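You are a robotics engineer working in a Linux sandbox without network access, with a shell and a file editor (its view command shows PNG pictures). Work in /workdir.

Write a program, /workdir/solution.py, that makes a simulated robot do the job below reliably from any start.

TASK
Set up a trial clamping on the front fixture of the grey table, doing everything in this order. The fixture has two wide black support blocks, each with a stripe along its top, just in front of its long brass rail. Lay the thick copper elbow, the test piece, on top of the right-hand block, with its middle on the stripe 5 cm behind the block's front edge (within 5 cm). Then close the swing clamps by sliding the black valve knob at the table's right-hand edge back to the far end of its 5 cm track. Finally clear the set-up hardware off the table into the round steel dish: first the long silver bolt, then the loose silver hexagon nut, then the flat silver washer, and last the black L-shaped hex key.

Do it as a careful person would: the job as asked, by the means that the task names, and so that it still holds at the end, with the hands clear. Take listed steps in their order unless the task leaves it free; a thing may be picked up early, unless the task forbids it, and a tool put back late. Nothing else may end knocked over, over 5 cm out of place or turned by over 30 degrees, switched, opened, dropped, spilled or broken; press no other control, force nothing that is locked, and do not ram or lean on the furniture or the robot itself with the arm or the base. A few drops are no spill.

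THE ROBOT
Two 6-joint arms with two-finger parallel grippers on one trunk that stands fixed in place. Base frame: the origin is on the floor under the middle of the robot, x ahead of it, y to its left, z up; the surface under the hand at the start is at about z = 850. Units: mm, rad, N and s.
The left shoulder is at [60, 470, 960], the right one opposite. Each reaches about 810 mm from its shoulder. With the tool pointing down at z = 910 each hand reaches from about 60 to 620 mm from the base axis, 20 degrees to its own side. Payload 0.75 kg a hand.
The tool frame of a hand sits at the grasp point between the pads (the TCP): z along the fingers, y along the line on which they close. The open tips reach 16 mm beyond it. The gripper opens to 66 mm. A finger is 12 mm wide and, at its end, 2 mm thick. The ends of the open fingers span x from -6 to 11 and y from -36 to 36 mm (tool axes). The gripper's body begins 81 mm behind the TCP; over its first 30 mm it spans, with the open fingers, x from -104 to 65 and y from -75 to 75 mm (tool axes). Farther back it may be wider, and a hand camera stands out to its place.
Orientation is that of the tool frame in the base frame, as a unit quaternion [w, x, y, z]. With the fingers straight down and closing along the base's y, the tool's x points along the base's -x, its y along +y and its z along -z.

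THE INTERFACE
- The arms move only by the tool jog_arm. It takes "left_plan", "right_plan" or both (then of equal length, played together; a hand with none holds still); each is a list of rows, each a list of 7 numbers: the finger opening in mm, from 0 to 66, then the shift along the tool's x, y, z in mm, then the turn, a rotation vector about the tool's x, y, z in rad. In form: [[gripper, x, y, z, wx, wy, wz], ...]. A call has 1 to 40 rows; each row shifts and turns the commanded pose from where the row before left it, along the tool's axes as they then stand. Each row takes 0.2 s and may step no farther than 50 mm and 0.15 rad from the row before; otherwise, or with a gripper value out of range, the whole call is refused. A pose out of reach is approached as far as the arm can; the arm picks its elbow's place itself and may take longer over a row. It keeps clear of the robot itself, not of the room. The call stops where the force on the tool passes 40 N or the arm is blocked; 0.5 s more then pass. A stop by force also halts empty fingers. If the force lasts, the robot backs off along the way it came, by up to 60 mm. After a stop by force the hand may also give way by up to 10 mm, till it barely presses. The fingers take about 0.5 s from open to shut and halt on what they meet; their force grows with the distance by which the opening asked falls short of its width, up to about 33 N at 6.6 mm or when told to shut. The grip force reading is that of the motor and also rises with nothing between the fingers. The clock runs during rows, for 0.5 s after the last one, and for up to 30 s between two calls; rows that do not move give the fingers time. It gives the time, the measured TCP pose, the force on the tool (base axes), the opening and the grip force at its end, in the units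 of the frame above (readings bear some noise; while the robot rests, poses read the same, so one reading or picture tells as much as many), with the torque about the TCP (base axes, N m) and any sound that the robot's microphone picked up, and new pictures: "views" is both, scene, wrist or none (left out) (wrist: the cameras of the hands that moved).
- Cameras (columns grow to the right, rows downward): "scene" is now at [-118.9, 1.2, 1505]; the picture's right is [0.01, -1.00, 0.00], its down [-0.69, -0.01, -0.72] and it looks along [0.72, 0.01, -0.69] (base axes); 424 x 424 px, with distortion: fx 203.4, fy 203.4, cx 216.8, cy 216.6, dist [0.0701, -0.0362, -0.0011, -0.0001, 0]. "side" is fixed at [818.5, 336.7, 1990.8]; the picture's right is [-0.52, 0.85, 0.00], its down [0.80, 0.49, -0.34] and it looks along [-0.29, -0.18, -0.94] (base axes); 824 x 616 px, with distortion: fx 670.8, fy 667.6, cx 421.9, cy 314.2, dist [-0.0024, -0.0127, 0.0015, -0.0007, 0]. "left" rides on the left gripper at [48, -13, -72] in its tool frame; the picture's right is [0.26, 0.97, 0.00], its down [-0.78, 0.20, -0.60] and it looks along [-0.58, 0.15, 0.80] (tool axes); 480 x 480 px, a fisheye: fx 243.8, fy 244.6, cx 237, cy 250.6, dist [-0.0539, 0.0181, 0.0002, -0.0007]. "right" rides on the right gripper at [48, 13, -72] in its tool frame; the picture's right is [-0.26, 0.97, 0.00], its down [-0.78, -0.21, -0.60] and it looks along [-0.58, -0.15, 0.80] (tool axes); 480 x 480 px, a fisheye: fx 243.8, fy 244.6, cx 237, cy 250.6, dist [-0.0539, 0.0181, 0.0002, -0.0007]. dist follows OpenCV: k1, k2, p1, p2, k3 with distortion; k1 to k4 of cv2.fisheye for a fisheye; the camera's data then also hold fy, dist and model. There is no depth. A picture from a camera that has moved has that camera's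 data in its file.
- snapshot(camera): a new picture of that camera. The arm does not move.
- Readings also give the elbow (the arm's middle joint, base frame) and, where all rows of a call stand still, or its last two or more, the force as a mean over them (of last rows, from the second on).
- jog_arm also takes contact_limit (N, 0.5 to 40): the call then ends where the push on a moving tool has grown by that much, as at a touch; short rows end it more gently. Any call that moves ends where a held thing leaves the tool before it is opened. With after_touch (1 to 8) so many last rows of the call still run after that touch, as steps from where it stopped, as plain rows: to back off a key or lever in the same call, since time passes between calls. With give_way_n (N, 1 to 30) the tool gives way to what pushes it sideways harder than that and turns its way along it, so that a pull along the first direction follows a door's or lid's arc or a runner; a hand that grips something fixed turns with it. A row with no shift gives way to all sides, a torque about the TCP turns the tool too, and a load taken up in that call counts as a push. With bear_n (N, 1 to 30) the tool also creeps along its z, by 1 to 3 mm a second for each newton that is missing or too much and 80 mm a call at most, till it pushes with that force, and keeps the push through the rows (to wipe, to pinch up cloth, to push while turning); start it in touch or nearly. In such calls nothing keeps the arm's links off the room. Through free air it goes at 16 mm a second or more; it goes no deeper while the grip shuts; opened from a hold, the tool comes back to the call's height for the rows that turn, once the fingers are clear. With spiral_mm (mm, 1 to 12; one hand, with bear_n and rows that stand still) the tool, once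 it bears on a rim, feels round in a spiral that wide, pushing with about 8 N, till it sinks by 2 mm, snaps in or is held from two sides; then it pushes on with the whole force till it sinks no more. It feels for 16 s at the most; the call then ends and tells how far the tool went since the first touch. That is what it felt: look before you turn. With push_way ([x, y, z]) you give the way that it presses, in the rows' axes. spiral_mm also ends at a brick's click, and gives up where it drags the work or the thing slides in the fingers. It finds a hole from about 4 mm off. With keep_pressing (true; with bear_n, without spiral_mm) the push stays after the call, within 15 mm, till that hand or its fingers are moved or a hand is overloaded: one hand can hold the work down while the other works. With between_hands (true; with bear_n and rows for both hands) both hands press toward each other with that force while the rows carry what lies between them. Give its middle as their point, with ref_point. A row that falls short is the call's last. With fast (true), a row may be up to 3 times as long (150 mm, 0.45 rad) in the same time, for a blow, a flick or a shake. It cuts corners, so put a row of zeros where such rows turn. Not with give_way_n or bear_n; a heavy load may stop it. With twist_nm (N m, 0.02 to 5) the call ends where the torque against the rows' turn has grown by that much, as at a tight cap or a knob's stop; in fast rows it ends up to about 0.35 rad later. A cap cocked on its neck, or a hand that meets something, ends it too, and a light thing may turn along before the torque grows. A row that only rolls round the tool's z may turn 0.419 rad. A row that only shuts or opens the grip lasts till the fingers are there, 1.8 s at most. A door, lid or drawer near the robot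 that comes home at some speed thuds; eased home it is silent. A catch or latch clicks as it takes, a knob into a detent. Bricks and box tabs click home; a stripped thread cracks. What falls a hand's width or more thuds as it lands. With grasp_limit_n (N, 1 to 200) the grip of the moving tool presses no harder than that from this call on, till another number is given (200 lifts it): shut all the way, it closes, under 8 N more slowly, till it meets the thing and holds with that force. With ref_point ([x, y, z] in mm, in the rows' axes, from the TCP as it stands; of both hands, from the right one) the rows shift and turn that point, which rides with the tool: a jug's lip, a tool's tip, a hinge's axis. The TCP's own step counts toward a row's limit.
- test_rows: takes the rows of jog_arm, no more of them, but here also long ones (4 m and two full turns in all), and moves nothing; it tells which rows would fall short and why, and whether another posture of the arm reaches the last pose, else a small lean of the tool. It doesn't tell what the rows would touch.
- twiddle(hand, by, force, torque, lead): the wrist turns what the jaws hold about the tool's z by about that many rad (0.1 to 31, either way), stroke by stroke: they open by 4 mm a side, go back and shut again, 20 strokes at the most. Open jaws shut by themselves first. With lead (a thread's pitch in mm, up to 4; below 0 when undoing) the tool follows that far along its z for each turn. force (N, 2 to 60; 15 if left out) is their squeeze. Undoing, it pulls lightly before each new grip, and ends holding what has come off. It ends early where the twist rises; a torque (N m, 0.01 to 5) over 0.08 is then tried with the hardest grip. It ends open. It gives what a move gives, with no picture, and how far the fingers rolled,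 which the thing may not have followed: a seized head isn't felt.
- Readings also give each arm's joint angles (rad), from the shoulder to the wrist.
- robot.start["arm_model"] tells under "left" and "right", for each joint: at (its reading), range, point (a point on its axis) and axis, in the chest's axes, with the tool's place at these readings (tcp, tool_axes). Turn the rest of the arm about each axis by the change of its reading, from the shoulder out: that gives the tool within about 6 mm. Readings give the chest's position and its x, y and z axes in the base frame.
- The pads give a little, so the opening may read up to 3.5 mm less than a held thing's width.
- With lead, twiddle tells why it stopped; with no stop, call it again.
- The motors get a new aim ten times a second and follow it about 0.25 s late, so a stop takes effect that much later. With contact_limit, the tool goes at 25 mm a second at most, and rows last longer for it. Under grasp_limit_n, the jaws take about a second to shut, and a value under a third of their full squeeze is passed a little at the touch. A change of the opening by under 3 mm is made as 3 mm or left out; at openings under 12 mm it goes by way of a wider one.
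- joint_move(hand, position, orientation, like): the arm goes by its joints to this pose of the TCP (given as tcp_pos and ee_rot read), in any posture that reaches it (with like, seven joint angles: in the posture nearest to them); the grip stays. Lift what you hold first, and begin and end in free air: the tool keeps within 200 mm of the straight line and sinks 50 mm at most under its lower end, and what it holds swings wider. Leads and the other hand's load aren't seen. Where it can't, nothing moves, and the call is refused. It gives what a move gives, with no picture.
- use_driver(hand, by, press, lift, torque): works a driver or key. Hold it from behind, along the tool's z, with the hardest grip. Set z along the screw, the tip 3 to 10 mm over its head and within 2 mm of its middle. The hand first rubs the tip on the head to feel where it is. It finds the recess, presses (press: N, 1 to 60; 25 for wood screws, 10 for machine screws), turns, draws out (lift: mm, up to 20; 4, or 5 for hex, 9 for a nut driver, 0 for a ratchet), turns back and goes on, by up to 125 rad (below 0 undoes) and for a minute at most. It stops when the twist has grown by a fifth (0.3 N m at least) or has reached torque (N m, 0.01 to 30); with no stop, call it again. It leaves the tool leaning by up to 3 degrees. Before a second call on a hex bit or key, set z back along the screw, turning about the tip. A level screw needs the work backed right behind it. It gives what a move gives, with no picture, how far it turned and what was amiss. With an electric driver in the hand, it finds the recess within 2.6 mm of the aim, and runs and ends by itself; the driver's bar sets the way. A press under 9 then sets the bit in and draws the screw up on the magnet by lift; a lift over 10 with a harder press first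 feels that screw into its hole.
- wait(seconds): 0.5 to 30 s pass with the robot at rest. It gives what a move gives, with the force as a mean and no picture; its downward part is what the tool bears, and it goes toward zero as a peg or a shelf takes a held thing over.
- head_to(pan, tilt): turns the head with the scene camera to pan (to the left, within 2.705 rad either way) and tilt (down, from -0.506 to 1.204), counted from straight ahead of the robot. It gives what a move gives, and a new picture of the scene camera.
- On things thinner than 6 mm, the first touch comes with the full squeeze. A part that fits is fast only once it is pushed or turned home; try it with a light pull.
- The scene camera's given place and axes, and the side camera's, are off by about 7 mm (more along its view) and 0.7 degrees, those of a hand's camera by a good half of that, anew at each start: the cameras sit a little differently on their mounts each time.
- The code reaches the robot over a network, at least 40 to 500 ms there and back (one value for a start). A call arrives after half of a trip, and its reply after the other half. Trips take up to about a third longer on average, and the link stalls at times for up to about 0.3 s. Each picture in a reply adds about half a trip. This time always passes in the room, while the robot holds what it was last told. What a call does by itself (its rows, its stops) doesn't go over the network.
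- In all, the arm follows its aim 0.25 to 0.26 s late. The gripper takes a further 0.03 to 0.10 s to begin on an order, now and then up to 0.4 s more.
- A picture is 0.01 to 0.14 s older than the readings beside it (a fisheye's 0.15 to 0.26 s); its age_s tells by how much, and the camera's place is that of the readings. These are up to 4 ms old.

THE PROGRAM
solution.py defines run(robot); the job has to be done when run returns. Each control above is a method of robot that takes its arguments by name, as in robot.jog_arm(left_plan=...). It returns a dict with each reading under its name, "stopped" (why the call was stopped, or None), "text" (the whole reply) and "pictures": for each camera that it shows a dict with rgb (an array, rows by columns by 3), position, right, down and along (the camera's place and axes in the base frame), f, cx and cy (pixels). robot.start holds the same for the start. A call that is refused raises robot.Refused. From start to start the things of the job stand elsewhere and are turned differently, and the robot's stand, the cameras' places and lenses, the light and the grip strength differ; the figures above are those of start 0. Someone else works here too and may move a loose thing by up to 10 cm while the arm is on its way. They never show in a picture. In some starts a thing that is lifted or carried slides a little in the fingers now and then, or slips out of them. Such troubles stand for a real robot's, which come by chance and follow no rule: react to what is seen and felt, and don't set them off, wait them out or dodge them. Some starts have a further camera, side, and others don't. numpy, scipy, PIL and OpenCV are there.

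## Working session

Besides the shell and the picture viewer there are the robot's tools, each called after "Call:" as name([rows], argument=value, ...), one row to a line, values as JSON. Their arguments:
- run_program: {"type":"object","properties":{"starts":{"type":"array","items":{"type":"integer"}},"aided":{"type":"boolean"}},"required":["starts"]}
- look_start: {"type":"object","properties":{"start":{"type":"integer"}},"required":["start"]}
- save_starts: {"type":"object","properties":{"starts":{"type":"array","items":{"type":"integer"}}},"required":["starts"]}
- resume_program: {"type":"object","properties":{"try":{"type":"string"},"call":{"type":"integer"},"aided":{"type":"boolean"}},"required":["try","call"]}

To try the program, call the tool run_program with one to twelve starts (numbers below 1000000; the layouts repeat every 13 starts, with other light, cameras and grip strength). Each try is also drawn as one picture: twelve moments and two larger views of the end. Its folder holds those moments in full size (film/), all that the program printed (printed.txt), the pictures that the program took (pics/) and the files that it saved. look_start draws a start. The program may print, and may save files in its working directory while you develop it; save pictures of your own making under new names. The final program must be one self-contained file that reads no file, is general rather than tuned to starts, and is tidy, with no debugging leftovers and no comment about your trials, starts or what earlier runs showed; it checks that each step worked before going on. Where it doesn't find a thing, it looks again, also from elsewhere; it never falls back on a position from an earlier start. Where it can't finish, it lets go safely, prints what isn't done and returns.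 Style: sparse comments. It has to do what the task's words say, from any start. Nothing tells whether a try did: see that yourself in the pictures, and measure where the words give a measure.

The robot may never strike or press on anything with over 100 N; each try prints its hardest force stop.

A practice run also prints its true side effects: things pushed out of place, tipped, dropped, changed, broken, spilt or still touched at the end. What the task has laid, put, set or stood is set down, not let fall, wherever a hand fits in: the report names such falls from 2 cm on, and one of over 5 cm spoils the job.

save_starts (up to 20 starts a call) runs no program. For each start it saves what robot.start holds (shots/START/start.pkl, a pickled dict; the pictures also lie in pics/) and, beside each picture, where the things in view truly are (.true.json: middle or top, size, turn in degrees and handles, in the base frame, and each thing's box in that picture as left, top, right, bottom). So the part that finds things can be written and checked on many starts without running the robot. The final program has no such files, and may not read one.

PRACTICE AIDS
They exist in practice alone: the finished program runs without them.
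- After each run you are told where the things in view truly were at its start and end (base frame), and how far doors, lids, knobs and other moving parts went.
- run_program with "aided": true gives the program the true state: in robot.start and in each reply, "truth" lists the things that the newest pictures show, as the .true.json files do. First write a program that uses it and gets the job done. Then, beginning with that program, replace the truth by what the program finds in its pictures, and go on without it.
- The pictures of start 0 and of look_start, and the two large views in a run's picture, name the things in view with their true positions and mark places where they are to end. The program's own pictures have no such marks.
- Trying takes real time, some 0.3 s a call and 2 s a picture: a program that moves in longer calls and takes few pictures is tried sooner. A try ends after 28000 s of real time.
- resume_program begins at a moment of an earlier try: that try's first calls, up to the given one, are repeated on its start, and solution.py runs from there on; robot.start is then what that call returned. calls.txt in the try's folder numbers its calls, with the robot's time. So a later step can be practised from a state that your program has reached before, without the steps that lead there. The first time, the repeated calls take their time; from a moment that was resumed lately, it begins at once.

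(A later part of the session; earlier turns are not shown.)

Call:
run_program(starts=[1,2,3,4,5,6,7,8,9,10,11,12])

```text
start 1: the program ran to its end; ended at 349 s after 119 calls; force stops 1, the hardest at 40 N; side effects: none; picture: runs/008_start1/film.png
truly, at the start (base frame, mm): copper elbow middle [520.0, 299.0, 862.0], turned 154.0 degrees; front fixture top [745.0, 405.0, 940.0], turned -90.0 degrees; clamp slide valve middle [599.0, -198.0, 884.0], slid to 0.0 (shut 0.0, open 50.0); bolt middle [364.0, -125.0, 859.0], turned 78.0 degrees; screw dish middle [477.0, -43.0, 871.0], turned 3.0 degrees; nut middle [539.0, -191.0, 854.0], turned -133.0 degrees; washer middle [481.0, 129.0, 851.0], turned -71.0 degrees; hex key middle [527.0, 109.0, 852.0], turned 79.0 degrees; screw middle [463.0, -62.0, 867.0], turned 3.0 degrees; screw middle [461.0, -44.0, 867.0], turned 11.0 degrees; screw middle [460.0, -26.0, 867.0], turned 19.0 degrees; screw middle [499.0, -60.0, 867.0], turned 7.0 degrees; screw middle [497.0, -42.0, 867.0], turned 15.0 degrees; screw middle [496.0, -24.0, 867.0], turned 23.0 degrees
truly, at the end (base frame, mm): copper elbow middle [753.0, 300.0, 952.0], turned 89.0 degrees; front fixture top [745.0, 405.0, 940.0], turned -90.0 degrees; clamp slide valve middle [649.0, -198.0, 884.0], slid to 50.0 (shut 0.0, open 50.0); bolt middle [479.0, -79.0, 872.0], turned 2.0 degrees; screw dish middle [477.0, -43.0, 871.0], turned 3.0 degrees; nut middle [539.0, -191.0, 854.0], turned -133.0 degrees; washer middle [481.0, 129.0, 851.0], turned -71.0 degrees; hex key middle [527.0, 109.0, 852.0], turned 79.0 degrees
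truly, parts that move: clamp slide valve slides from 0 (shut) to 50 (open) mm: 0 at the start, 0 to 50 on the way, 50 at the end; front inner swing clamp turns from -3 (shut) to 78 (open) degrees: 78 at the start, 78 to 78 on the way, 78 at the end; front outer swing clamp turns from -3 (shut) to 78 (open) degrees: 78 at the start, 78 to 78 on the way, 78 at the end; drive cabinet fan turns from 0 (shut) to 360 (open) degrees: -0 at the start, -0 to -0 on the way, -0 at the end
copper elbow: the fingers missed it; trying again
  STOP right [327.8  58.2  49.6] stopped in row 3 (right hand): the force on the tool passed its limit at 40 N (the readings are from after the stop); the commanded pose is now the measured one [11.2, 8.3, 3.9]
bolt: it slipped out of the fingers; trying again
nut: the fingers met something on their way down; trying again
Stopped: the nut could not be made out from close by. Not done: put the nut into the dish; put the washer into the dish; put the hex key into the dish.
cpu 36

start 2: the program ran to its end; ended at 293 s after 109 calls; force stops 0; side effects: none; picture: runs/008_start2/film.png
truly, at the start (base frame, mm): copper elbow middle [516.0, 320.0, 862.0], turned 147.0 degrees; front fixture top [745.0, 355.0, 940.0], turned -90.0 degrees; clamp slide valve middle [599.0, -248.0, 884.0], slid to 0.0 (shut 0.0, open 50.0); bolt middle [410.0, -200.0, 859.0], turned 72.0 degrees; screw dish middle [390.0, 36.0, 871.0], turned -90.0 degrees; nut middle [452.0, -119.0, 854.0], turned -132.0 degrees; washer middle [535.0, 169.0, 851.0], turned -32.0 degrees; hex key middle [332.0, 200.0, 852.0], turned 26.0 degrees; screw middle [372.0, 51.0, 867.0], turned -90.0 degrees; screw middle [390.0, 52.0, 867.0], turned -82.0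 degrees; screw middle [408.0, 52.0, 867.0], turned -74.0 degrees; screw middle [372.0, 15.0, 867.0], turned -86.0 degrees; screw middle [390.0, 16.0, 867.0], turned -78.0 degrees; screw middle [408.0, 16.0, 867.0], turned -70.0 degrees
truly, at the end (base frame, mm): copper elbow middle [750.0, 251.0, 952.0], turned 73.0 degrees; front fixture top [745.0, 355.0, 940.0], turned -90.0 degrees; clamp slide valve middle [649.0, -248.0, 884.0], slid to 50.0 (shut 0.0, open 50.0); bolt middle [431.0, 43.0, 873.0], turned 88.0 degrees; screw dish middle [390.0, 36.0, 871.0], turned -90.0 degrees; nut middle [386.0, 87.0, 868.0], turned -91.0 degrees; washer middle [394.0, 69.0, 870.0], turned 9.0 degrees; hex key middle [377.0, 34.0, 866.0], turned -77.0 degrees; marker pen middle [423.0, 699.0, 859.0], turned -90.0 degrees
truly, parts that move: clamp slide valve slides from 0 (shut) to 50 (open) mm: 0 at the start, 0 to 50 on the way, 50 at the end; front inner swing clamp turns from -3 (shut) to 78 (open) degrees: 78 at the start, -3 to 78 on the way, -3 at the end; front outer swing clamp turns from -3 (shut) to 78 (open) degrees: 78 at the start, 78 to 78 on the way, 78 at the end; drive cabinet fan turns from 0 (shut) to 360 (open) degrees: -0 at the start, -0 to -0 on the way, -0 at the end
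washer: the fingers missed it; trying again
cpu 24

start 3: the program ran to its end; ended at 287 s after 131 calls; force stops 4, the hardest at 40 N; side effects: none; picture: runs/008_start3/film.png
truly, at the start (base frame, mm): copper elbow middle [392.0, 839.0, 862.0], turned 71.0 degrees; front fixture top [645.0, 855.0, 940.0], turned -90.0 degrees; clamp slide valve middle [499.0, 252.0, 884.0], slid to 0.0 (shut 0.0, open 50.0); bolt middle [301.0, 336.0, 859.0], turned 81.0 degrees; screw dish middle [258.0, 551.0, 871.0], turned 177.0 degrees; nut middle [391.0, 371.0, 854.0], turned -120.0 degrees; washer middle [377.0, 747.0, 851.0], turned -116.0 degrees; hex key middle [301.0, 718.0, 852.0], turned 104.0 degrees; screw middle [273.0, 532.0, 867.0], turned -167.0 degrees; screw middle [274.0, 550.0, 867.0], turned -175.0 degrees; screw middle [238.0, 534.0, 867.0], turned -163.0 degrees; screw middle [274.0, 568.0, 867.0], turned 177.0 degrees; screw middle [238.0, 552.0, 867.0], turned -171.0 degrees; screw middle [238.0, 570.0, 867.0], turned -179.0 degrees
truly, at the end (base frame, mm): copper elbow middle [655.0, 749.0, 952.0], turned 81.0 degrees; front fixture top [645.0, 855.0, 940.0], turned -90.0 degrees; clamp slide valve middle [549.0, 252.0, 884.0], slid to 50.0 (shut 0.0, open 50.0); bolt middle [268.0, 512.0, 873.0], turned -1.0 degrees; screw dish middle [258.0, 551.0, 871.0], turned 177.0 degrees; nut middle [301.0, 543.0, 868.0], turned -120.0 degrees; washer middle [214.0, 539.0, 865.0], turned -149.0 degrees; hex key middle [263.0, 574.0, 866.0], turned 165.0 degrees; screw middle [239.0, 568.0, 867.0], turned -180.0 degrees; screw middle [239.0, 550.0, 867.0], turned -171.0 degrees; screw middle [238.0, 533.0, 867.0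], turned -163.0 degrees; screw middle [275.0, 566.0, 867.0], turned 179.0 degrees; screw middle [275.0, 548.0, 867.0], turned -176.0 degrees; screw middle [274.0, 531.0, 867.0], turned -167.0 degrees
truly, parts that move: clamp slide valve slides from 0 (shut) to 50 (open) mm: 0 at the start, 0 to 50 on the way, 50 at the end; front inner swing clamp turns from -3 (shut) to 78 (open) degrees: 78 at the start, -3 to 78 on the way, -3 at the end; front outer swing clamp turns from -3 (shut) to 78 (open) degrees: 78 at the start, -3 to 78 on the way, -3 at the end; drive cabinet fan turns from 0 (shut) to 360 (open) degrees: -0 at the start, -0 to -0 on the way, -0 at the end
  STOP left [104.2 142.6  17.2] stopped in row 1 (left hand): the force on the tool passed its limit at 40 N (the readings are from after the stop); the commanded pose is now the measured one [-6.1, 2.7, -1.4]
bolt: the fingers missed it; trying again
  STOP left [105.  141.   17.1] stopped in row 1 (left hand): the force on the tool passed its limit at 40 N (the readings are from after the stop); the commanded pose is now the measured one [-7.0, 1.7, -1.2]
bolt: the fingers missed it; trying again
  STOP left [108.1 141.1  17.5] stopped in row 1 (left hand): the force on the tool passed its limit at 40 N (the readings are from after the stop); the commanded pose is now the measured one [-3.2, 1.7, 1.9]
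bolt: the fingers missed it; trying again
  STOP left [116.3 524.3  11. ] stopped in row 1 (left hand): the force on the tool passed its limit at 40 N (the readings are from after the stop); the commanded pose is now the measured one [0.2, -1.6, 0.7]
cpu 28

start 4: the program ran to its end; ended at 331 s after 119 calls; force stops 1, the hardest at 40 N; side effects: none; picture: runs/008_start4/film.png
truly, at the start (base frame, mm): copper elbow middle [456.0, 378.0, 862.0], turned 142.0 degrees; front fixture top [745.0, 405.0, 940.0], turned -90.0 degrees; clamp slide valve middle [599.0, -198.0, 884.0], slid to 0.0 (shut 0.0, open 50.0); bolt middle [442.0, -170.0, 859.0], turned 158.0 degrees; screw dish middle [468.0, 18.0, 871.0], turned 27.0 degrees; nut middle [441.0, -227.0, 854.0], turned 170.0 degrees; washer middle [414.0, 183.0, 851.0], turned 162.0 degrees; hex key middle [333.0, 188.0, 852.0], turned 124.0 degrees; screw middle [445.0, 27.0, 867.0], turned 43.0 degrees; screw middle [477.0, 43.0, 867.0], turned 47.0 degrees; screw middle [453.0, 11.0, 867.0], turned 35.0 degrees; screw middle [462.0, -5.0, 867.0], turned 27.0 degrees; screw middle [485.0, 27.0, 867.0], turned 39.0 degrees; screw middle [494.0, 11.0, 867.0], turned 31.0 degrees
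truly, at the end (base frame, mm): copper elbow middle [727.0, 300.0, 952.0], turned -17.0 degrees; front fixture top [745.0, 405.0, 940.0], turned -90.0 degrees; clamp slide valve middle [649.0, -198.0, 884.0], slid to 50.0 (shut 0.0, open 50.0); bolt middle [476.0, -18.0, 873.0], turned -167.0 degrees; screw dish middle [468.0, 18.0, 871.0], turned 27.0 degrees; nut middle [511.0, 37.0, 868.0], turned 32.0 degrees; washer middle [438.0, -15.0, 865.0], turned 160.0 degrees; hex key middle [462.0, 30.0, 866.0], turned -153.0 degrees; marker pen middle [423.0, 680.0, 859.0], turned -90.0 degrees
truly, parts that move: clamp slide valve slides from 0 (shut) to 50 (open) mm: 0 at the start, 0 to 50 on the way, 50 at the end; front inner swing clamp turns from -3 (shut) to 78 (open) degrees: 78 at the start, -3 to 78 on the way, -3 at the end; front outer swing clamp turns from -3 (shut) to 78 (open) degrees: 78 at the start, 78 to 78 on the way, 78 at the end; drive cabinet fan turns from 0 (shut) to 360 (open) degrees: -0 at the start, -0 to -0 on the way, -0 at the end
  STOP left [120.5 439.2  16.2] stopped in row 1 (left hand): the force on the tool passed its limit at 40 N (the readings are from after the stop); the commanded pose is now the measured one [-4.8, 2.7, -1.6]
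washer: the fingers missed it; trying again
cpu 25

start 5: the program ran to its end; ended at 273 s after 117 calls; force stops 6, the hardest at 40 N; side effects: none; picture: runs/008_start5/film.png
truly, at the start (base frame, mm): copper elbow middle [411.0, 312.0, 862.0], turned 70.0 degrees; front fixture top [745.0, 355.0, 940.0], turned -90.0 degrees; clamp slide valve middle [599.0, -248.0, 884.0], slid to 0.0 (shut 0.0, open 50.0); bolt middle [407.0, -250.0, 859.0], turned -66.0 degrees; screw dish middle [484.0, -40.0, 871.0], turned 173.0 degrees; nut middle [395.0, -162.0, 854.0], turned -162.0 degrees; washer middle [421.0, 100.0, 851.0], turned 104.0 degrees; hex key middle [346.0, 114.0, 852.0], turned 168.0 degrees; screw middle [462.0, -56.0, 867.0], turned -167.0 degrees; screw middle [465.0, -38.0, 867.0], turned -175.0 degrees; screw middle [466.0, -20.0, 867.0], turned 177.0 degrees; screw middle [498.0, -60.0, 867.0], turned -171.0 degrees; screw middle [500.0, -42.0, 867.0], turned -179.0 degrees; screw middle [501.0, -24.0, 867.0], turned 173.0 degrees
truly, at the end (base frame, mm): copper elbow middle [743.0, 250.0, 952.0], turned -22.0 degrees; front fixture top [745.0, 355.0, 940.0], turned -90.0 degrees; clamp slide valve middle [649.0, -248.0, 884.0], slid to 50.0 (shut 0.0, open 50.0); bolt middle [474.0, -78.0, 873.0], turned 164.0 degrees; screw dish middle [484.0, -40.0, 871.0], turned 173.0 degrees; nut middle [529.0, -40.0, 868.0], turned 180.0 degrees; washer middle [439.0, -51.0, 865.0], turned 103.0 degrees; hex key middle [491.0, -23.0, 866.0], turned 157.0 degrees; marker pen middle [423.0, 655.0, 859.0], turned -90.0 degrees
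truly, parts that move: clamp slide valve slides from 0 (shut) to 50 (open) mm: 0 at the start, 0 to 50 on the way, 50 at the end; front inner swing clamp turns from -3 (shut) to 78 (open) degrees: 78 at the start, -3 to 78 on the way, -3 at the end; front outer swing clamp turns from -3 (shut) to 78 (open) degrees: 78 at the start, 78 to 78 on the way, 78 at the end
  STOP left [426.5 546.3 122.8] stopped in row 3 (left hand): the force on the tool passed its limit at 40 N (the readings are from after the stop); the commanded pose is now the measured one [-25.1, 8.9, -7.2]
copper elbow: the left arm was stopped; trying again
  STOP left [427.7 546.8 129.1] stopped in row 3 (left hand): the force on the tool passed its limit at 40 N (the readings are from after the stop); the commanded pose is now the measured one [-25.7, 8.8, -6.9]
copper elbow: the left arm was stopped; trying again
  STOP right [327.   57.8  52.7] stopped in row 3 (right hand): the force on the tool passed its limit at 40 N (the readings are from after the stop); the commanded pose is now the measured one [-0.8, 0.2, 0.0]
  STOP right [106.1  59.3  17.9] stopped in row 1 (right hand): the force on the tool passed its limit at 40 N (the readings are from after the stop); the commanded pose is now the measured one [1.5, 1.4, -0.4]
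  STOP left [140.8 259.8  47.8] stopped in row 4 (left hand): the force on the tool passed its limit at 40 N (the readings are from after the stop); the commanded pose is now the measured one [-2.5, 4.4, -1.5]
washer: the left arm was stopped; trying again
  STOP left [142.2 260.5  41.9] stopped in row 2 (left hand): the force on the tool passed its limit at 40 N (the readings are from after the stop); the commanded pose is now the measured one [-1.0, 0.7, -1.1]
hex key: it slipped out of the fingers; trying again
cpu 25

start 6: the program ran to its end; ended at 271 s after 118 calls; force stops 1, the hardest at 40 N; side effects: none; picture: runs/008_start6/film.png
truly, at the start (base frame, mm): copper elbow middle [356.0, 389.0, 862.0], turned 171.0 degrees; front fixture top [745.0, 455.0, 940.0], turned -90.0 degrees; clamp slide valve middle [599.0, -148.0, 884.0], slid to 0.0 (shut 0.0, open 50.0); bolt middle [309.0, -54.0, 859.0], turned 105.0 degrees; screw dish middle [407.0, 179.0, 871.0], turned 91.0 degrees; nut middle [371.0, 64.0, 854.0], turned -80.0 degrees; washer middle [530.0, 299.0, 851.0], turned -40.0 degrees; hex key middle [449.0, 360.0, 852.0], turned -5.0 degrees; screw middle [389.0, 198.0, 867.0], turned 110.0 degrees; screw middle [389.0, 162.0, 867.0], turned 107.0 degrees
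truly, at the end (base frame, mm): copper elbow middle [747.0, 351.0, 952.0], turned 85.0 degrees; front fixture top [745.0, 455.0, 940.0], turned -90.0 degrees; clamp slide valve middle [649.0, -148.0, 884.0], slid to 50.0 (shut 0.0, open 50.0); bolt middle [373.0, 178.0, 873.0], turned 89.0 degrees; screw dish middle [407.0, 179.0, 871.0], turned 91.0 degrees; nut middle [412.0, 135.0, 868.0], turned -90.0 degrees; washer middle [452.0, 182.0, 865.0], turned -8.0 degrees; hex key middle [403.0, 202.0, 866.0], turned 179.0 degrees
truly, parts that move: clamp slide valve slides from 0 (shut) to 50 (open) mm: 0 at the start, 0 to 50 on the way, 50 at the end; front inner swing clamp turns from -3 (shut) to 78 (open) degrees: 78 at the start, -3 to 78 on the way, -3 at the end; front outer swing clamp turns from -3 (shut) to 78 (open) degrees: 78 at the start, -3 to 78 on the way, -3 at the end; drive cabinet fan turns from 0 (shut) to 360 (open) degrees: -0 at the start, -0 to -0 on the way, -0 at the end
  STOP right [328.   60.6  53.2] stopped in row 3 (right hand): the force on the tool passed its limit at 40 N (the readings are from after the stop); the commanded pose is now the measured one [-10.0, -7.1, -3.0]
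cpu 19

start 7: the program ran to its end; ended at 268 s after 109 calls; force stops 0; side effects: none; picture: runs/008_start7/film.png
truly, at the start (base frame, mm): copper elbow middle [466.0, 332.0, 862.0], turned -9.0 degrees; front fixture top [745.0, 455.0, 940.0], turned -90.0 degrees; clamp slide valve middle [599.0, -148.0, 884.0], slid to 0.0 (shut 0.0, open 50.0); bolt middle [474.0, -92.0, 859.0], turned -180.0 degrees; screw dish middle [436.0, 31.0, 871.0], turned 99.0 degrees; nut middle [483.0, -186.0, 854.0], turned 74.0 degrees; washer middle [396.0, 144.0, 851.0], turned 93.0 degrees; hex key middle [398.0, 218.0, 852.0], turned 128.0 degrees; screw middle [421.0, 12.0, 867.0], turned 115.0 degrees; screw middle [415.0, 47.0, 867.0], turned 119.0 degrees; screw middle [439.0, 15.0, 867.0], turned 107.0 degrees; screw middle [433.0, 50.0, 867.0], turned 111.0 degrees; screw middle [450.0, 54.0, 867.0], turned 103.0 degrees; screw middle [456.0, 19.0, 867.0], turned 99.0 degrees
truly, at the end (base frame, mm): copper elbow middle [749.0, 355.0, 952.0], turned 68.0 degrees; front fixture top [745.0, 455.0, 940.0], turned -90.0 degrees; clamp slide valve middle [649.0, -148.0, 884.0], slid to 50.0 (shut 0.0, open 50.0); bolt middle [483.0, 26.0, 872.0], turned -84.0 degrees; screw dish middle [436.0, 31.0, 871.0], turned 99.0 degrees; nut middle [449.0, -7.0, 868.0], turned 58.0 degrees; washer middle [441.0, 78.0, 865.0], turned 65.0 degrees; hex key middle [418.0, 30.0, 866.0], turned -98.0 degrees; marker pen middle [423.0, 687.0, 859.0], turned -90.0 degrees
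truly, parts that move: clamp slide valve slides from 0 (shut) to 50 (open) mm: 0 at the start, 0 to 50 on the way, 50 at the end; front inner swing clamp turns from -3 (shut) to 78 (open) degrees: 78 at the start, 78 to 78 on the way, 78 at the end; front outer swing clamp turns from -3 (shut) to 78 (open) degrees: 78 at the start, 78 to 78 on the way, 78 at the end; drive cabinet fan turns from 0 (shut) to 360 (open) degrees: -0 at the start, -0 to -0 on the way, -0 at the end
cpu 20

start 8: the program ran to its end; ended at 275 s after 115 calls; force stops 2, the hardest at 40 N; side effects: none; picture: runs/008_start8/film.png
truly, at the start (base frame, mm): copper elbow middle [358.0, 395.0, 862.0], turned 103.0 degrees; front fixture top [745.0, 355.0, 940.0], turned -90.0 degrees; clamp slide valve middle [599.0, -248.0, 884.0], slid to 0.0 (shut 0.0, open 50.0); bolt middle [441.0, -105.0, 859.0], turned -155.0 degrees; screw dish middle [394.0, 135.0, 871.0], turned 0.0 degrees; nut middle [472.0, -182.0, 854.0], turned -152.0 degrees; washer middle [424.0, 227.0, 851.0], turned -12.0 degrees; hex key middle [399.0, 298.0, 852.0], turned 121.0 degrees; screw middle [378.0, 135.0, 867.0], turned 8.0 degrees; screw middle [379.0, 117.0, 867.0], turned 0.0 degrees; screw middle [378.0, 153.0, 867.0], turned 16.0 degrees; screw middle [414.0, 135.0, 867.0], turned 12.0 degrees; screw middle [415.0, 117.0, 867.0], turned 4.0 degrees; screw middle [414.0, 153.0, 867.0], turned 20.0 degrees
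truly, at the end (base frame, mm): copper elbow middle [746.0, 250.0, 952.0], turned -20.0 degrees; front fixture top [745.0, 355.0, 940.0], turned -90.0 degrees; clamp slide valve middle [649.0, -248.0, 884.0], slid to 50.0 (shut 0.0, open 50.0); bolt middle [354.0, 146.0, 873.0], turned -107.0 degrees; screw dish middle [394.0, 135.0, 871.0], turned 0.0 degrees; nut middle [393.0, 182.0, 868.0], turned 173.0 degrees; washer middle [420.0, 169.0, 865.0], turned 169.0 degrees; hex key middle [394.0, 116.0, 866.0], turned -8.0 degrees; marker pen middle [423.0, 704.0, 859.0], turned -90.0 degrees
truly, parts that move: clamp slide valve slides from 0 (shut) to 50 (open) mm: 0 at the start, 0 to 50 on the way, 50 at the end; front inner swing clamp turns from -3 (shut) to 78 (open) degrees: 78 at the start, -3 to 78 on the way, -3 at the end; front outer swing clamp turns from -3 (shut) to 78 (open) degrees: 78 at the start, 78 to 78 on the way, 78 at the end; drive cabinet fan turns from 0 (shut) to 360 (open) degrees: -0 at the start, -0 to -0 on the way, -0 at the end
  STOP left [431.  547.4 124.7] stopped in row 2 (left hand): the force on the tool passed its limit at 40 N (the readings are from after the stop); the commanded pose is now the measured one [-27.2, 10.4, -7.3]
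copper elbow: the left arm was stopped; trying again
  STOP right [327.1  56.3  49.6] stopped in row 3 (right hand): the force on the tool passed its limit at 40 N (the readings are from after the stop); the commanded pose is now the measured one [-1.2, -0.4, 0.2]
cpu 24

start 9: the program ran to its end; ended at 283 s after 113 calls; force stops 0; side effects: none; picture: runs/008_start9/film.png
truly, at the start (base frame, mm): copper elbow middle [216.0, 796.0, 862.0], turned -17.0 degrees; front fixture top [645.0, 755.0, 940.0], turned -90.0 degrees; clamp slide valve middle [499.0, 152.0, 884.0], slid to 0.0 (shut 0.0, open 50.0); bolt middle [315.0, 195.0, 859.0], turned 90.0 degrees; screw dish middle [330.0, 418.0, 871.0], turned 5.0 degrees; nut middle [372.0, 269.0, 854.0], turned -90.0 degrees; washer middle [364.0, 664.0, 851.0], turned -30.0 degrees; hex key middle [264.0, 538.0, 852.0], turned -170.0 degrees; screw middle [349.0, 420.0, 867.0], turned 17.0 degrees; screw middle [314.0, 417.0, 867.0], turned 13.0 degrees; screw middle [352.0, 402.0, 867.0], turned 9.0 degrees; screw middle [316.0, 399.0, 867.0], turned 5.0 degrees; screw middle [348.0, 438.0, 867.0], turned 25.0 degrees; screw middle [312.0, 435.0, 867.0], turned 21.0 degrees
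truly, at the end (base frame, mm): copper elbow middle [630.0, 647.0, 952.0], turned 36.0 degrees; front fixture top [645.0, 755.0, 940.0], turned -90.0 degrees; clamp slide valve middle [549.0, 152.0, 884.0], slid to 50.0 (shut 0.0, open 50.0); bolt middle [324.0, 460.0, 873.0], turned 179.0 degrees; screw dish middle [330.0, 418.0, 871.0], turned 5.0 degrees; nut middle [285.0, 418.0, 868.0], turned -60.0 degrees; washer middle [314.0, 443.0, 869.0], turned 174.0 degrees; hex key middle [337.0, 401.0, 866.0], turned 6.0 degrees; screw middle [314.0, 435.0, 867.0], turned 20.0 degrees; screw middle [314.0, 417.0, 867.0], turned 13.0 degrees; screw middle [348.0, 438.0, 867.0], turned 25.0 degrees; screw middle [316.0, 399.0, 867.0], turned 5.0 degrees; screw middle [350.0, 420.0, 867.0], turned 17.0 degrees; screw middle [352.0, 402.0, 867.0], turned 9.0 degrees
truly, parts that move: clamp slide valve slides from 0 (shut) to 50 (open) mm: 0 at the start, 0 to 50 on the way, 50 at the end; front inner swing clamp turns from -3 (shut) to 78 (open) degrees: 78 at the start, -3 to 78 on the way, -3 at the end; front outer swing clamp turns from -3 (shut) to 78 (open) degrees: 78 at the start, 78 to 78 on the way, 78 at the end; drive cabinet fan turns from 0 (shut) to 360 (open) degrees: -0 at the start, -0 to -0 on the way, -0 at the end
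cpu 25

start 10: the program ran to its end; ended at 327 s after 143 calls; force stops 2, the hardest at 40 N; side effects: none; picture: runs/008_start10/film.png
truly, at the start (base frame, mm): copper elbow middle [404.0, -145.0, 862.0], turned -73.0 degrees; front fixture top [745.0, -45.0, 940.0], turned -90.0 degrees; clamp slide valve middle [599.0, -648.0, 884.0], slid to 0.0 (shut 0.0, open 50.0); bolt middle [355.0, -652.0, 859.0], turned -162.0 degrees; screw dish middle [390.0, -427.0, 871.0], turned -90.0 degrees; nut middle [422.0, -526.0, 854.0], turned 89.0 degrees; washer middle [548.0, -290.0, 851.0], turned 163.0 degrees; hex key middle [455.0, -258.0, 852.0], turned -84.0 degrees; screw middle [372.0, -448.0, 867.0], turned -86.0 degrees; screw middle [390.0, -447.0, 867.0], turned -78.0 degrees; screw middle [372.0, -412.0, 867.0], turned -90.0 degrees; screw middle [408.0, -447.0, 867.0], turned -70.0 degrees; screw middle [390.0, -411.0, 867.0], turned -82.0 degrees; screw middle [408.0, -411.0, 867.0], turned -74.0 degrees; marker pen middle [423.0, 235.0, 859.0], turned -90.0 degrees
truly, at the end (base frame, mm): copper elbow middle [753.0, -147.0, 952.0], turned -95.0 degrees; front fixture top [745.0, -45.0, 940.0], turned -90.0 degrees; clamp slide valve middle [649.0, -648.0, 884.0], slid to 50.0 (shut 0.0, open 50.0); bolt middle [351.0, -427.0, 873.0], turned -91.0 degrees; screw dish middle [390.0, -427.0, 871.0], turned -90.0 degrees; nut middle [403.0, -467.0, 868.0], turned 90.0 degrees; washer middle [438.0, -416.0, 865.0], turned 71.0 degrees; hex key middle [401.0, -417.0, 866.0], turned 97.0 degrees; screw middle [372.0, -448.0, 867.0], turned -86.0 degrees; screw middle [390.0, -446.0, 867.0], turned -78.0 degrees;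 screw middle [408.0, -446.0, 867.0], turned -70.0 degrees; screw middle [372.0, -412.0, 867.0], turned -90.0 degrees; screw middle [390.0, -411.0, 867.0], turned -82.0 degrees; screw middle [401.0, -412.0, 867.0], turned -65.0 degrees
truly, parts that move: clamp slide valve slides from 0 (shut) to 50 (open) mm: 0 at the start, 0 to 50 on the way, 50 at the end; front inner swing clamp turns from -3 (shut) to 78 (open) degrees: 78 at the start, -3 to 78 on the way, -3 at the end; front outer swing clamp turns from -3 (shut) to 78 (open) degrees: 78 at the start, 78 to 78 on the way, 78 at the end; drive cabinet fan turns from 0 (shut) to 360 (open) degrees: -0 at the start, -0 to -0 on the way, -0 at the end
copper elbow: the fingers missed it; trying again
  STOP right [440.4 508.6 139.8] stopped in row 3 (right hand): the force on the tool passed its limit at 40 N (the readings are from after the stop); the commanded pose is now the measured one [-21.0, -10.0, -2.0]
  STOP right [328.1  54.4  52.7] stopped in row 3 (right hand): the force on the tool passed its limit at 40 N (the readings are from after the stop); the commanded pose is now the measured one [-0.8, -0.4, 0.6]
cpu 24

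start 11: the program ran to its end; ended at 276 s after 114 calls; force stops 1, the hardest at 40 N; side effects: none; picture: runs/008_start11/film.png
truly, at the start (base frame, mm): copper elbow middle [446.0, 363.0, 862.0], turned 106.0 degrees; front fixture top [745.0, 355.0, 940.0], turned -90.0 degrees; clamp slide valve middle [599.0, -248.0, 884.0], slid to 0.0 (shut 0.0, open 50.0); bolt middle [378.0, -130.0, 859.0], turned -30.0 degrees; screw dish middle [489.0, 4.0, 871.0], turned -76.0 degrees; nut middle [462.0, -257.0, 854.0], turned -138.0 degrees; washer middle [504.0, 148.0, 851.0], turned 170.0 degrees; hex key middle [365.0, 276.0, 852.0], turned 71.0 degrees; screw middle [468.0, 14.0, 867.0], turned -76.0 degrees; screw middle [477.0, -20.0, 867.0], turned -72.0 degrees; screw middle [485.0, 20.0, 867.0], turned -68.0 degrees; screw middle [494.0, -15.0, 867.0], turned -64.0 degrees; screw middle [503.0, 24.0, 867.0], turned -60.0 degrees; screw middle [511.0, -11.0, 867.0], turned -56.0 degrees
truly, at the end (base frame, mm): copper elbow middle [752.0, 251.0, 952.0], turned 75.0 degrees; front fixture top [745.0, 355.0, 940.0], turned -90.0 degrees; clamp slide valve middle [649.0, -248.0, 884.0], slid to 50.0 (shut 0.0, open 50.0); bolt middle [530.0, 12.0, 873.0], turned -74.0 degrees; screw dish middle [489.0, 4.0, 871.0], turned -76.0 degrees; nut middle [513.0, -32.0, 868.0], turned 60.0 degrees; washer middle [483.0, 49.0, 865.0], turned -125.0 degrees; hex key middle [472.0, 1.0, 866.0], turned -90.0 degrees; marker pen middle [423.0, 661.0, 859.0], turned -90.0 degrees
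truly, parts that move: clamp slide valve slides from 0 (shut) to 50 (open) mm: 0 at the start, 0 to 50 on the way, 50 at the end; front inner swing clamp turns from -3 (shut) to 78 (open) degrees: 78 at the start, -3 to 78 on the way, -3 at the end; front outer swing clamp turns from -3 (shut) to 78 (open) degrees: 78 at the start, 78 to 78 on the way, 78 at the end
  STOP right [329.9  57.   50.8] stopped in row 3 (right hand): the force on the tool passed its limit at 40 N (the readings are from after the stop); the commanded pose is now the measured one [-1.1, -1.4, 0.3]
cpu 24

start 12: the program ran to its end; ended at 248 s after 101 calls; force stops 0; side effects: none; picture: runs/008_start12/film.png
truly, at the start (base frame, mm): copper elbow middle [381.0, 350.0, 862.0], turned -46.0 degrees; front fixture top [745.0, 355.0, 940.0], turned -90.0 degrees; clamp slide valve middle [599.0, -248.0, 884.0], slid to 0.0 (shut 0.0, open 50.0); bolt middle [462.0, -177.0, 859.0], turned -88.0 degrees; screw dish middle [423.0, -11.0, 871.0], turned -94.0 degrees; nut middle [417.0, -147.0, 854.0], turned -159.0 degrees; washer middle [516.0, 194.0, 851.0], turned 131.0 degrees; hex key middle [362.0, 112.0, 852.0], turned -167.0 degrees; screw middle [406.0, 6.0, 867.0], turned -94.0 degrees
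truly, at the end (base frame, mm): copper elbow middle [727.0, 248.0, 952.0], turned -11.0 degrees; front fixture top [745.0, 355.0, 940.0], turned -90.0 degrees; clamp slide valve middle [649.0, -248.0, 884.0], slid to 50.0 (shut 0.0, open 50.0); bolt middle [462.0, -23.0, 873.0], turned -108.0 degrees; screw dish middle [423.0, -11.0, 871.0], turned -94.0 degrees; nut middle [431.0, 33.0, 868.0], turned -180.0 degrees; washer middle [447.0, -4.0, 869.0], turned 132.0 degrees; hex key middle [402.0, -11.0, 866.0], turned -97.0 degrees; marker pen middle [423.0, 632.0, 859.0], turned -90.0 degrees
truly, parts that move: clamp slide valve slides from 0 (shut) to 50 (open) mm: 0 at the start, 0 to 50 on the way, 50 at the end; front inner swing clamp turns from -3 (shut) to 78 (open) degrees: 78 at the start, -3 to 78 on the way, -3 at the end; front outer swing clamp turns from -3 (shut) to 78 (open) degrees: 78 at the start, 78 to 78 on the way, 78 at the end; drive cabinet fan turns from 0 (shut) to 360 (open) degrees: -0 at the start, -0 to -0 on the way, -0 at the end
cpu 20
```

```bash
cd /workdir && ls && wc -l src/*.py dev/*.py
```

```text
build.sh
dev
pics
runs
shots
solution.py
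src
start0
v
    94 src/p1_geom.py
    96 src/p2_view.py
    89 src/p3_map.py
   128 src/p4_table.py
   192 src/p5_things.py
   207 src/p6_arm.py
   147 src/p7_plan.py
   454 src/p8_job.py
    25 dev/anchor.py
    35 dev/common.py
    19 dev/crops.py
    14 dev/crops2.py
    30 dev/det1.py
    17 dev/dots.py
    27 dev/fitfinger.py
    38 dev/fitoff.py
    51 dev/hook.py
    84 dev/kin.py
    13 dev/lg.py
    13 dev/meas.py
     6 dev/meas2.py
    48 dev/mkmap.py
    12 dev/mont.py
    13 dev/q.py
    14 dev/reg1.py
    16 dev/reg2.py
     6 dev/rs.py
    11 dev/sc0.py
    14 dev/sc1.py
    16 dev/servo.py
    25 dev/servo2.py
    11 dev/summ.py
    12 dev/t_arm.py
    11 dev/t_b.py
    20 dev/t_plan.py
    10 dev/tips.py
    38 dev/tips2.py
  2056 total
```

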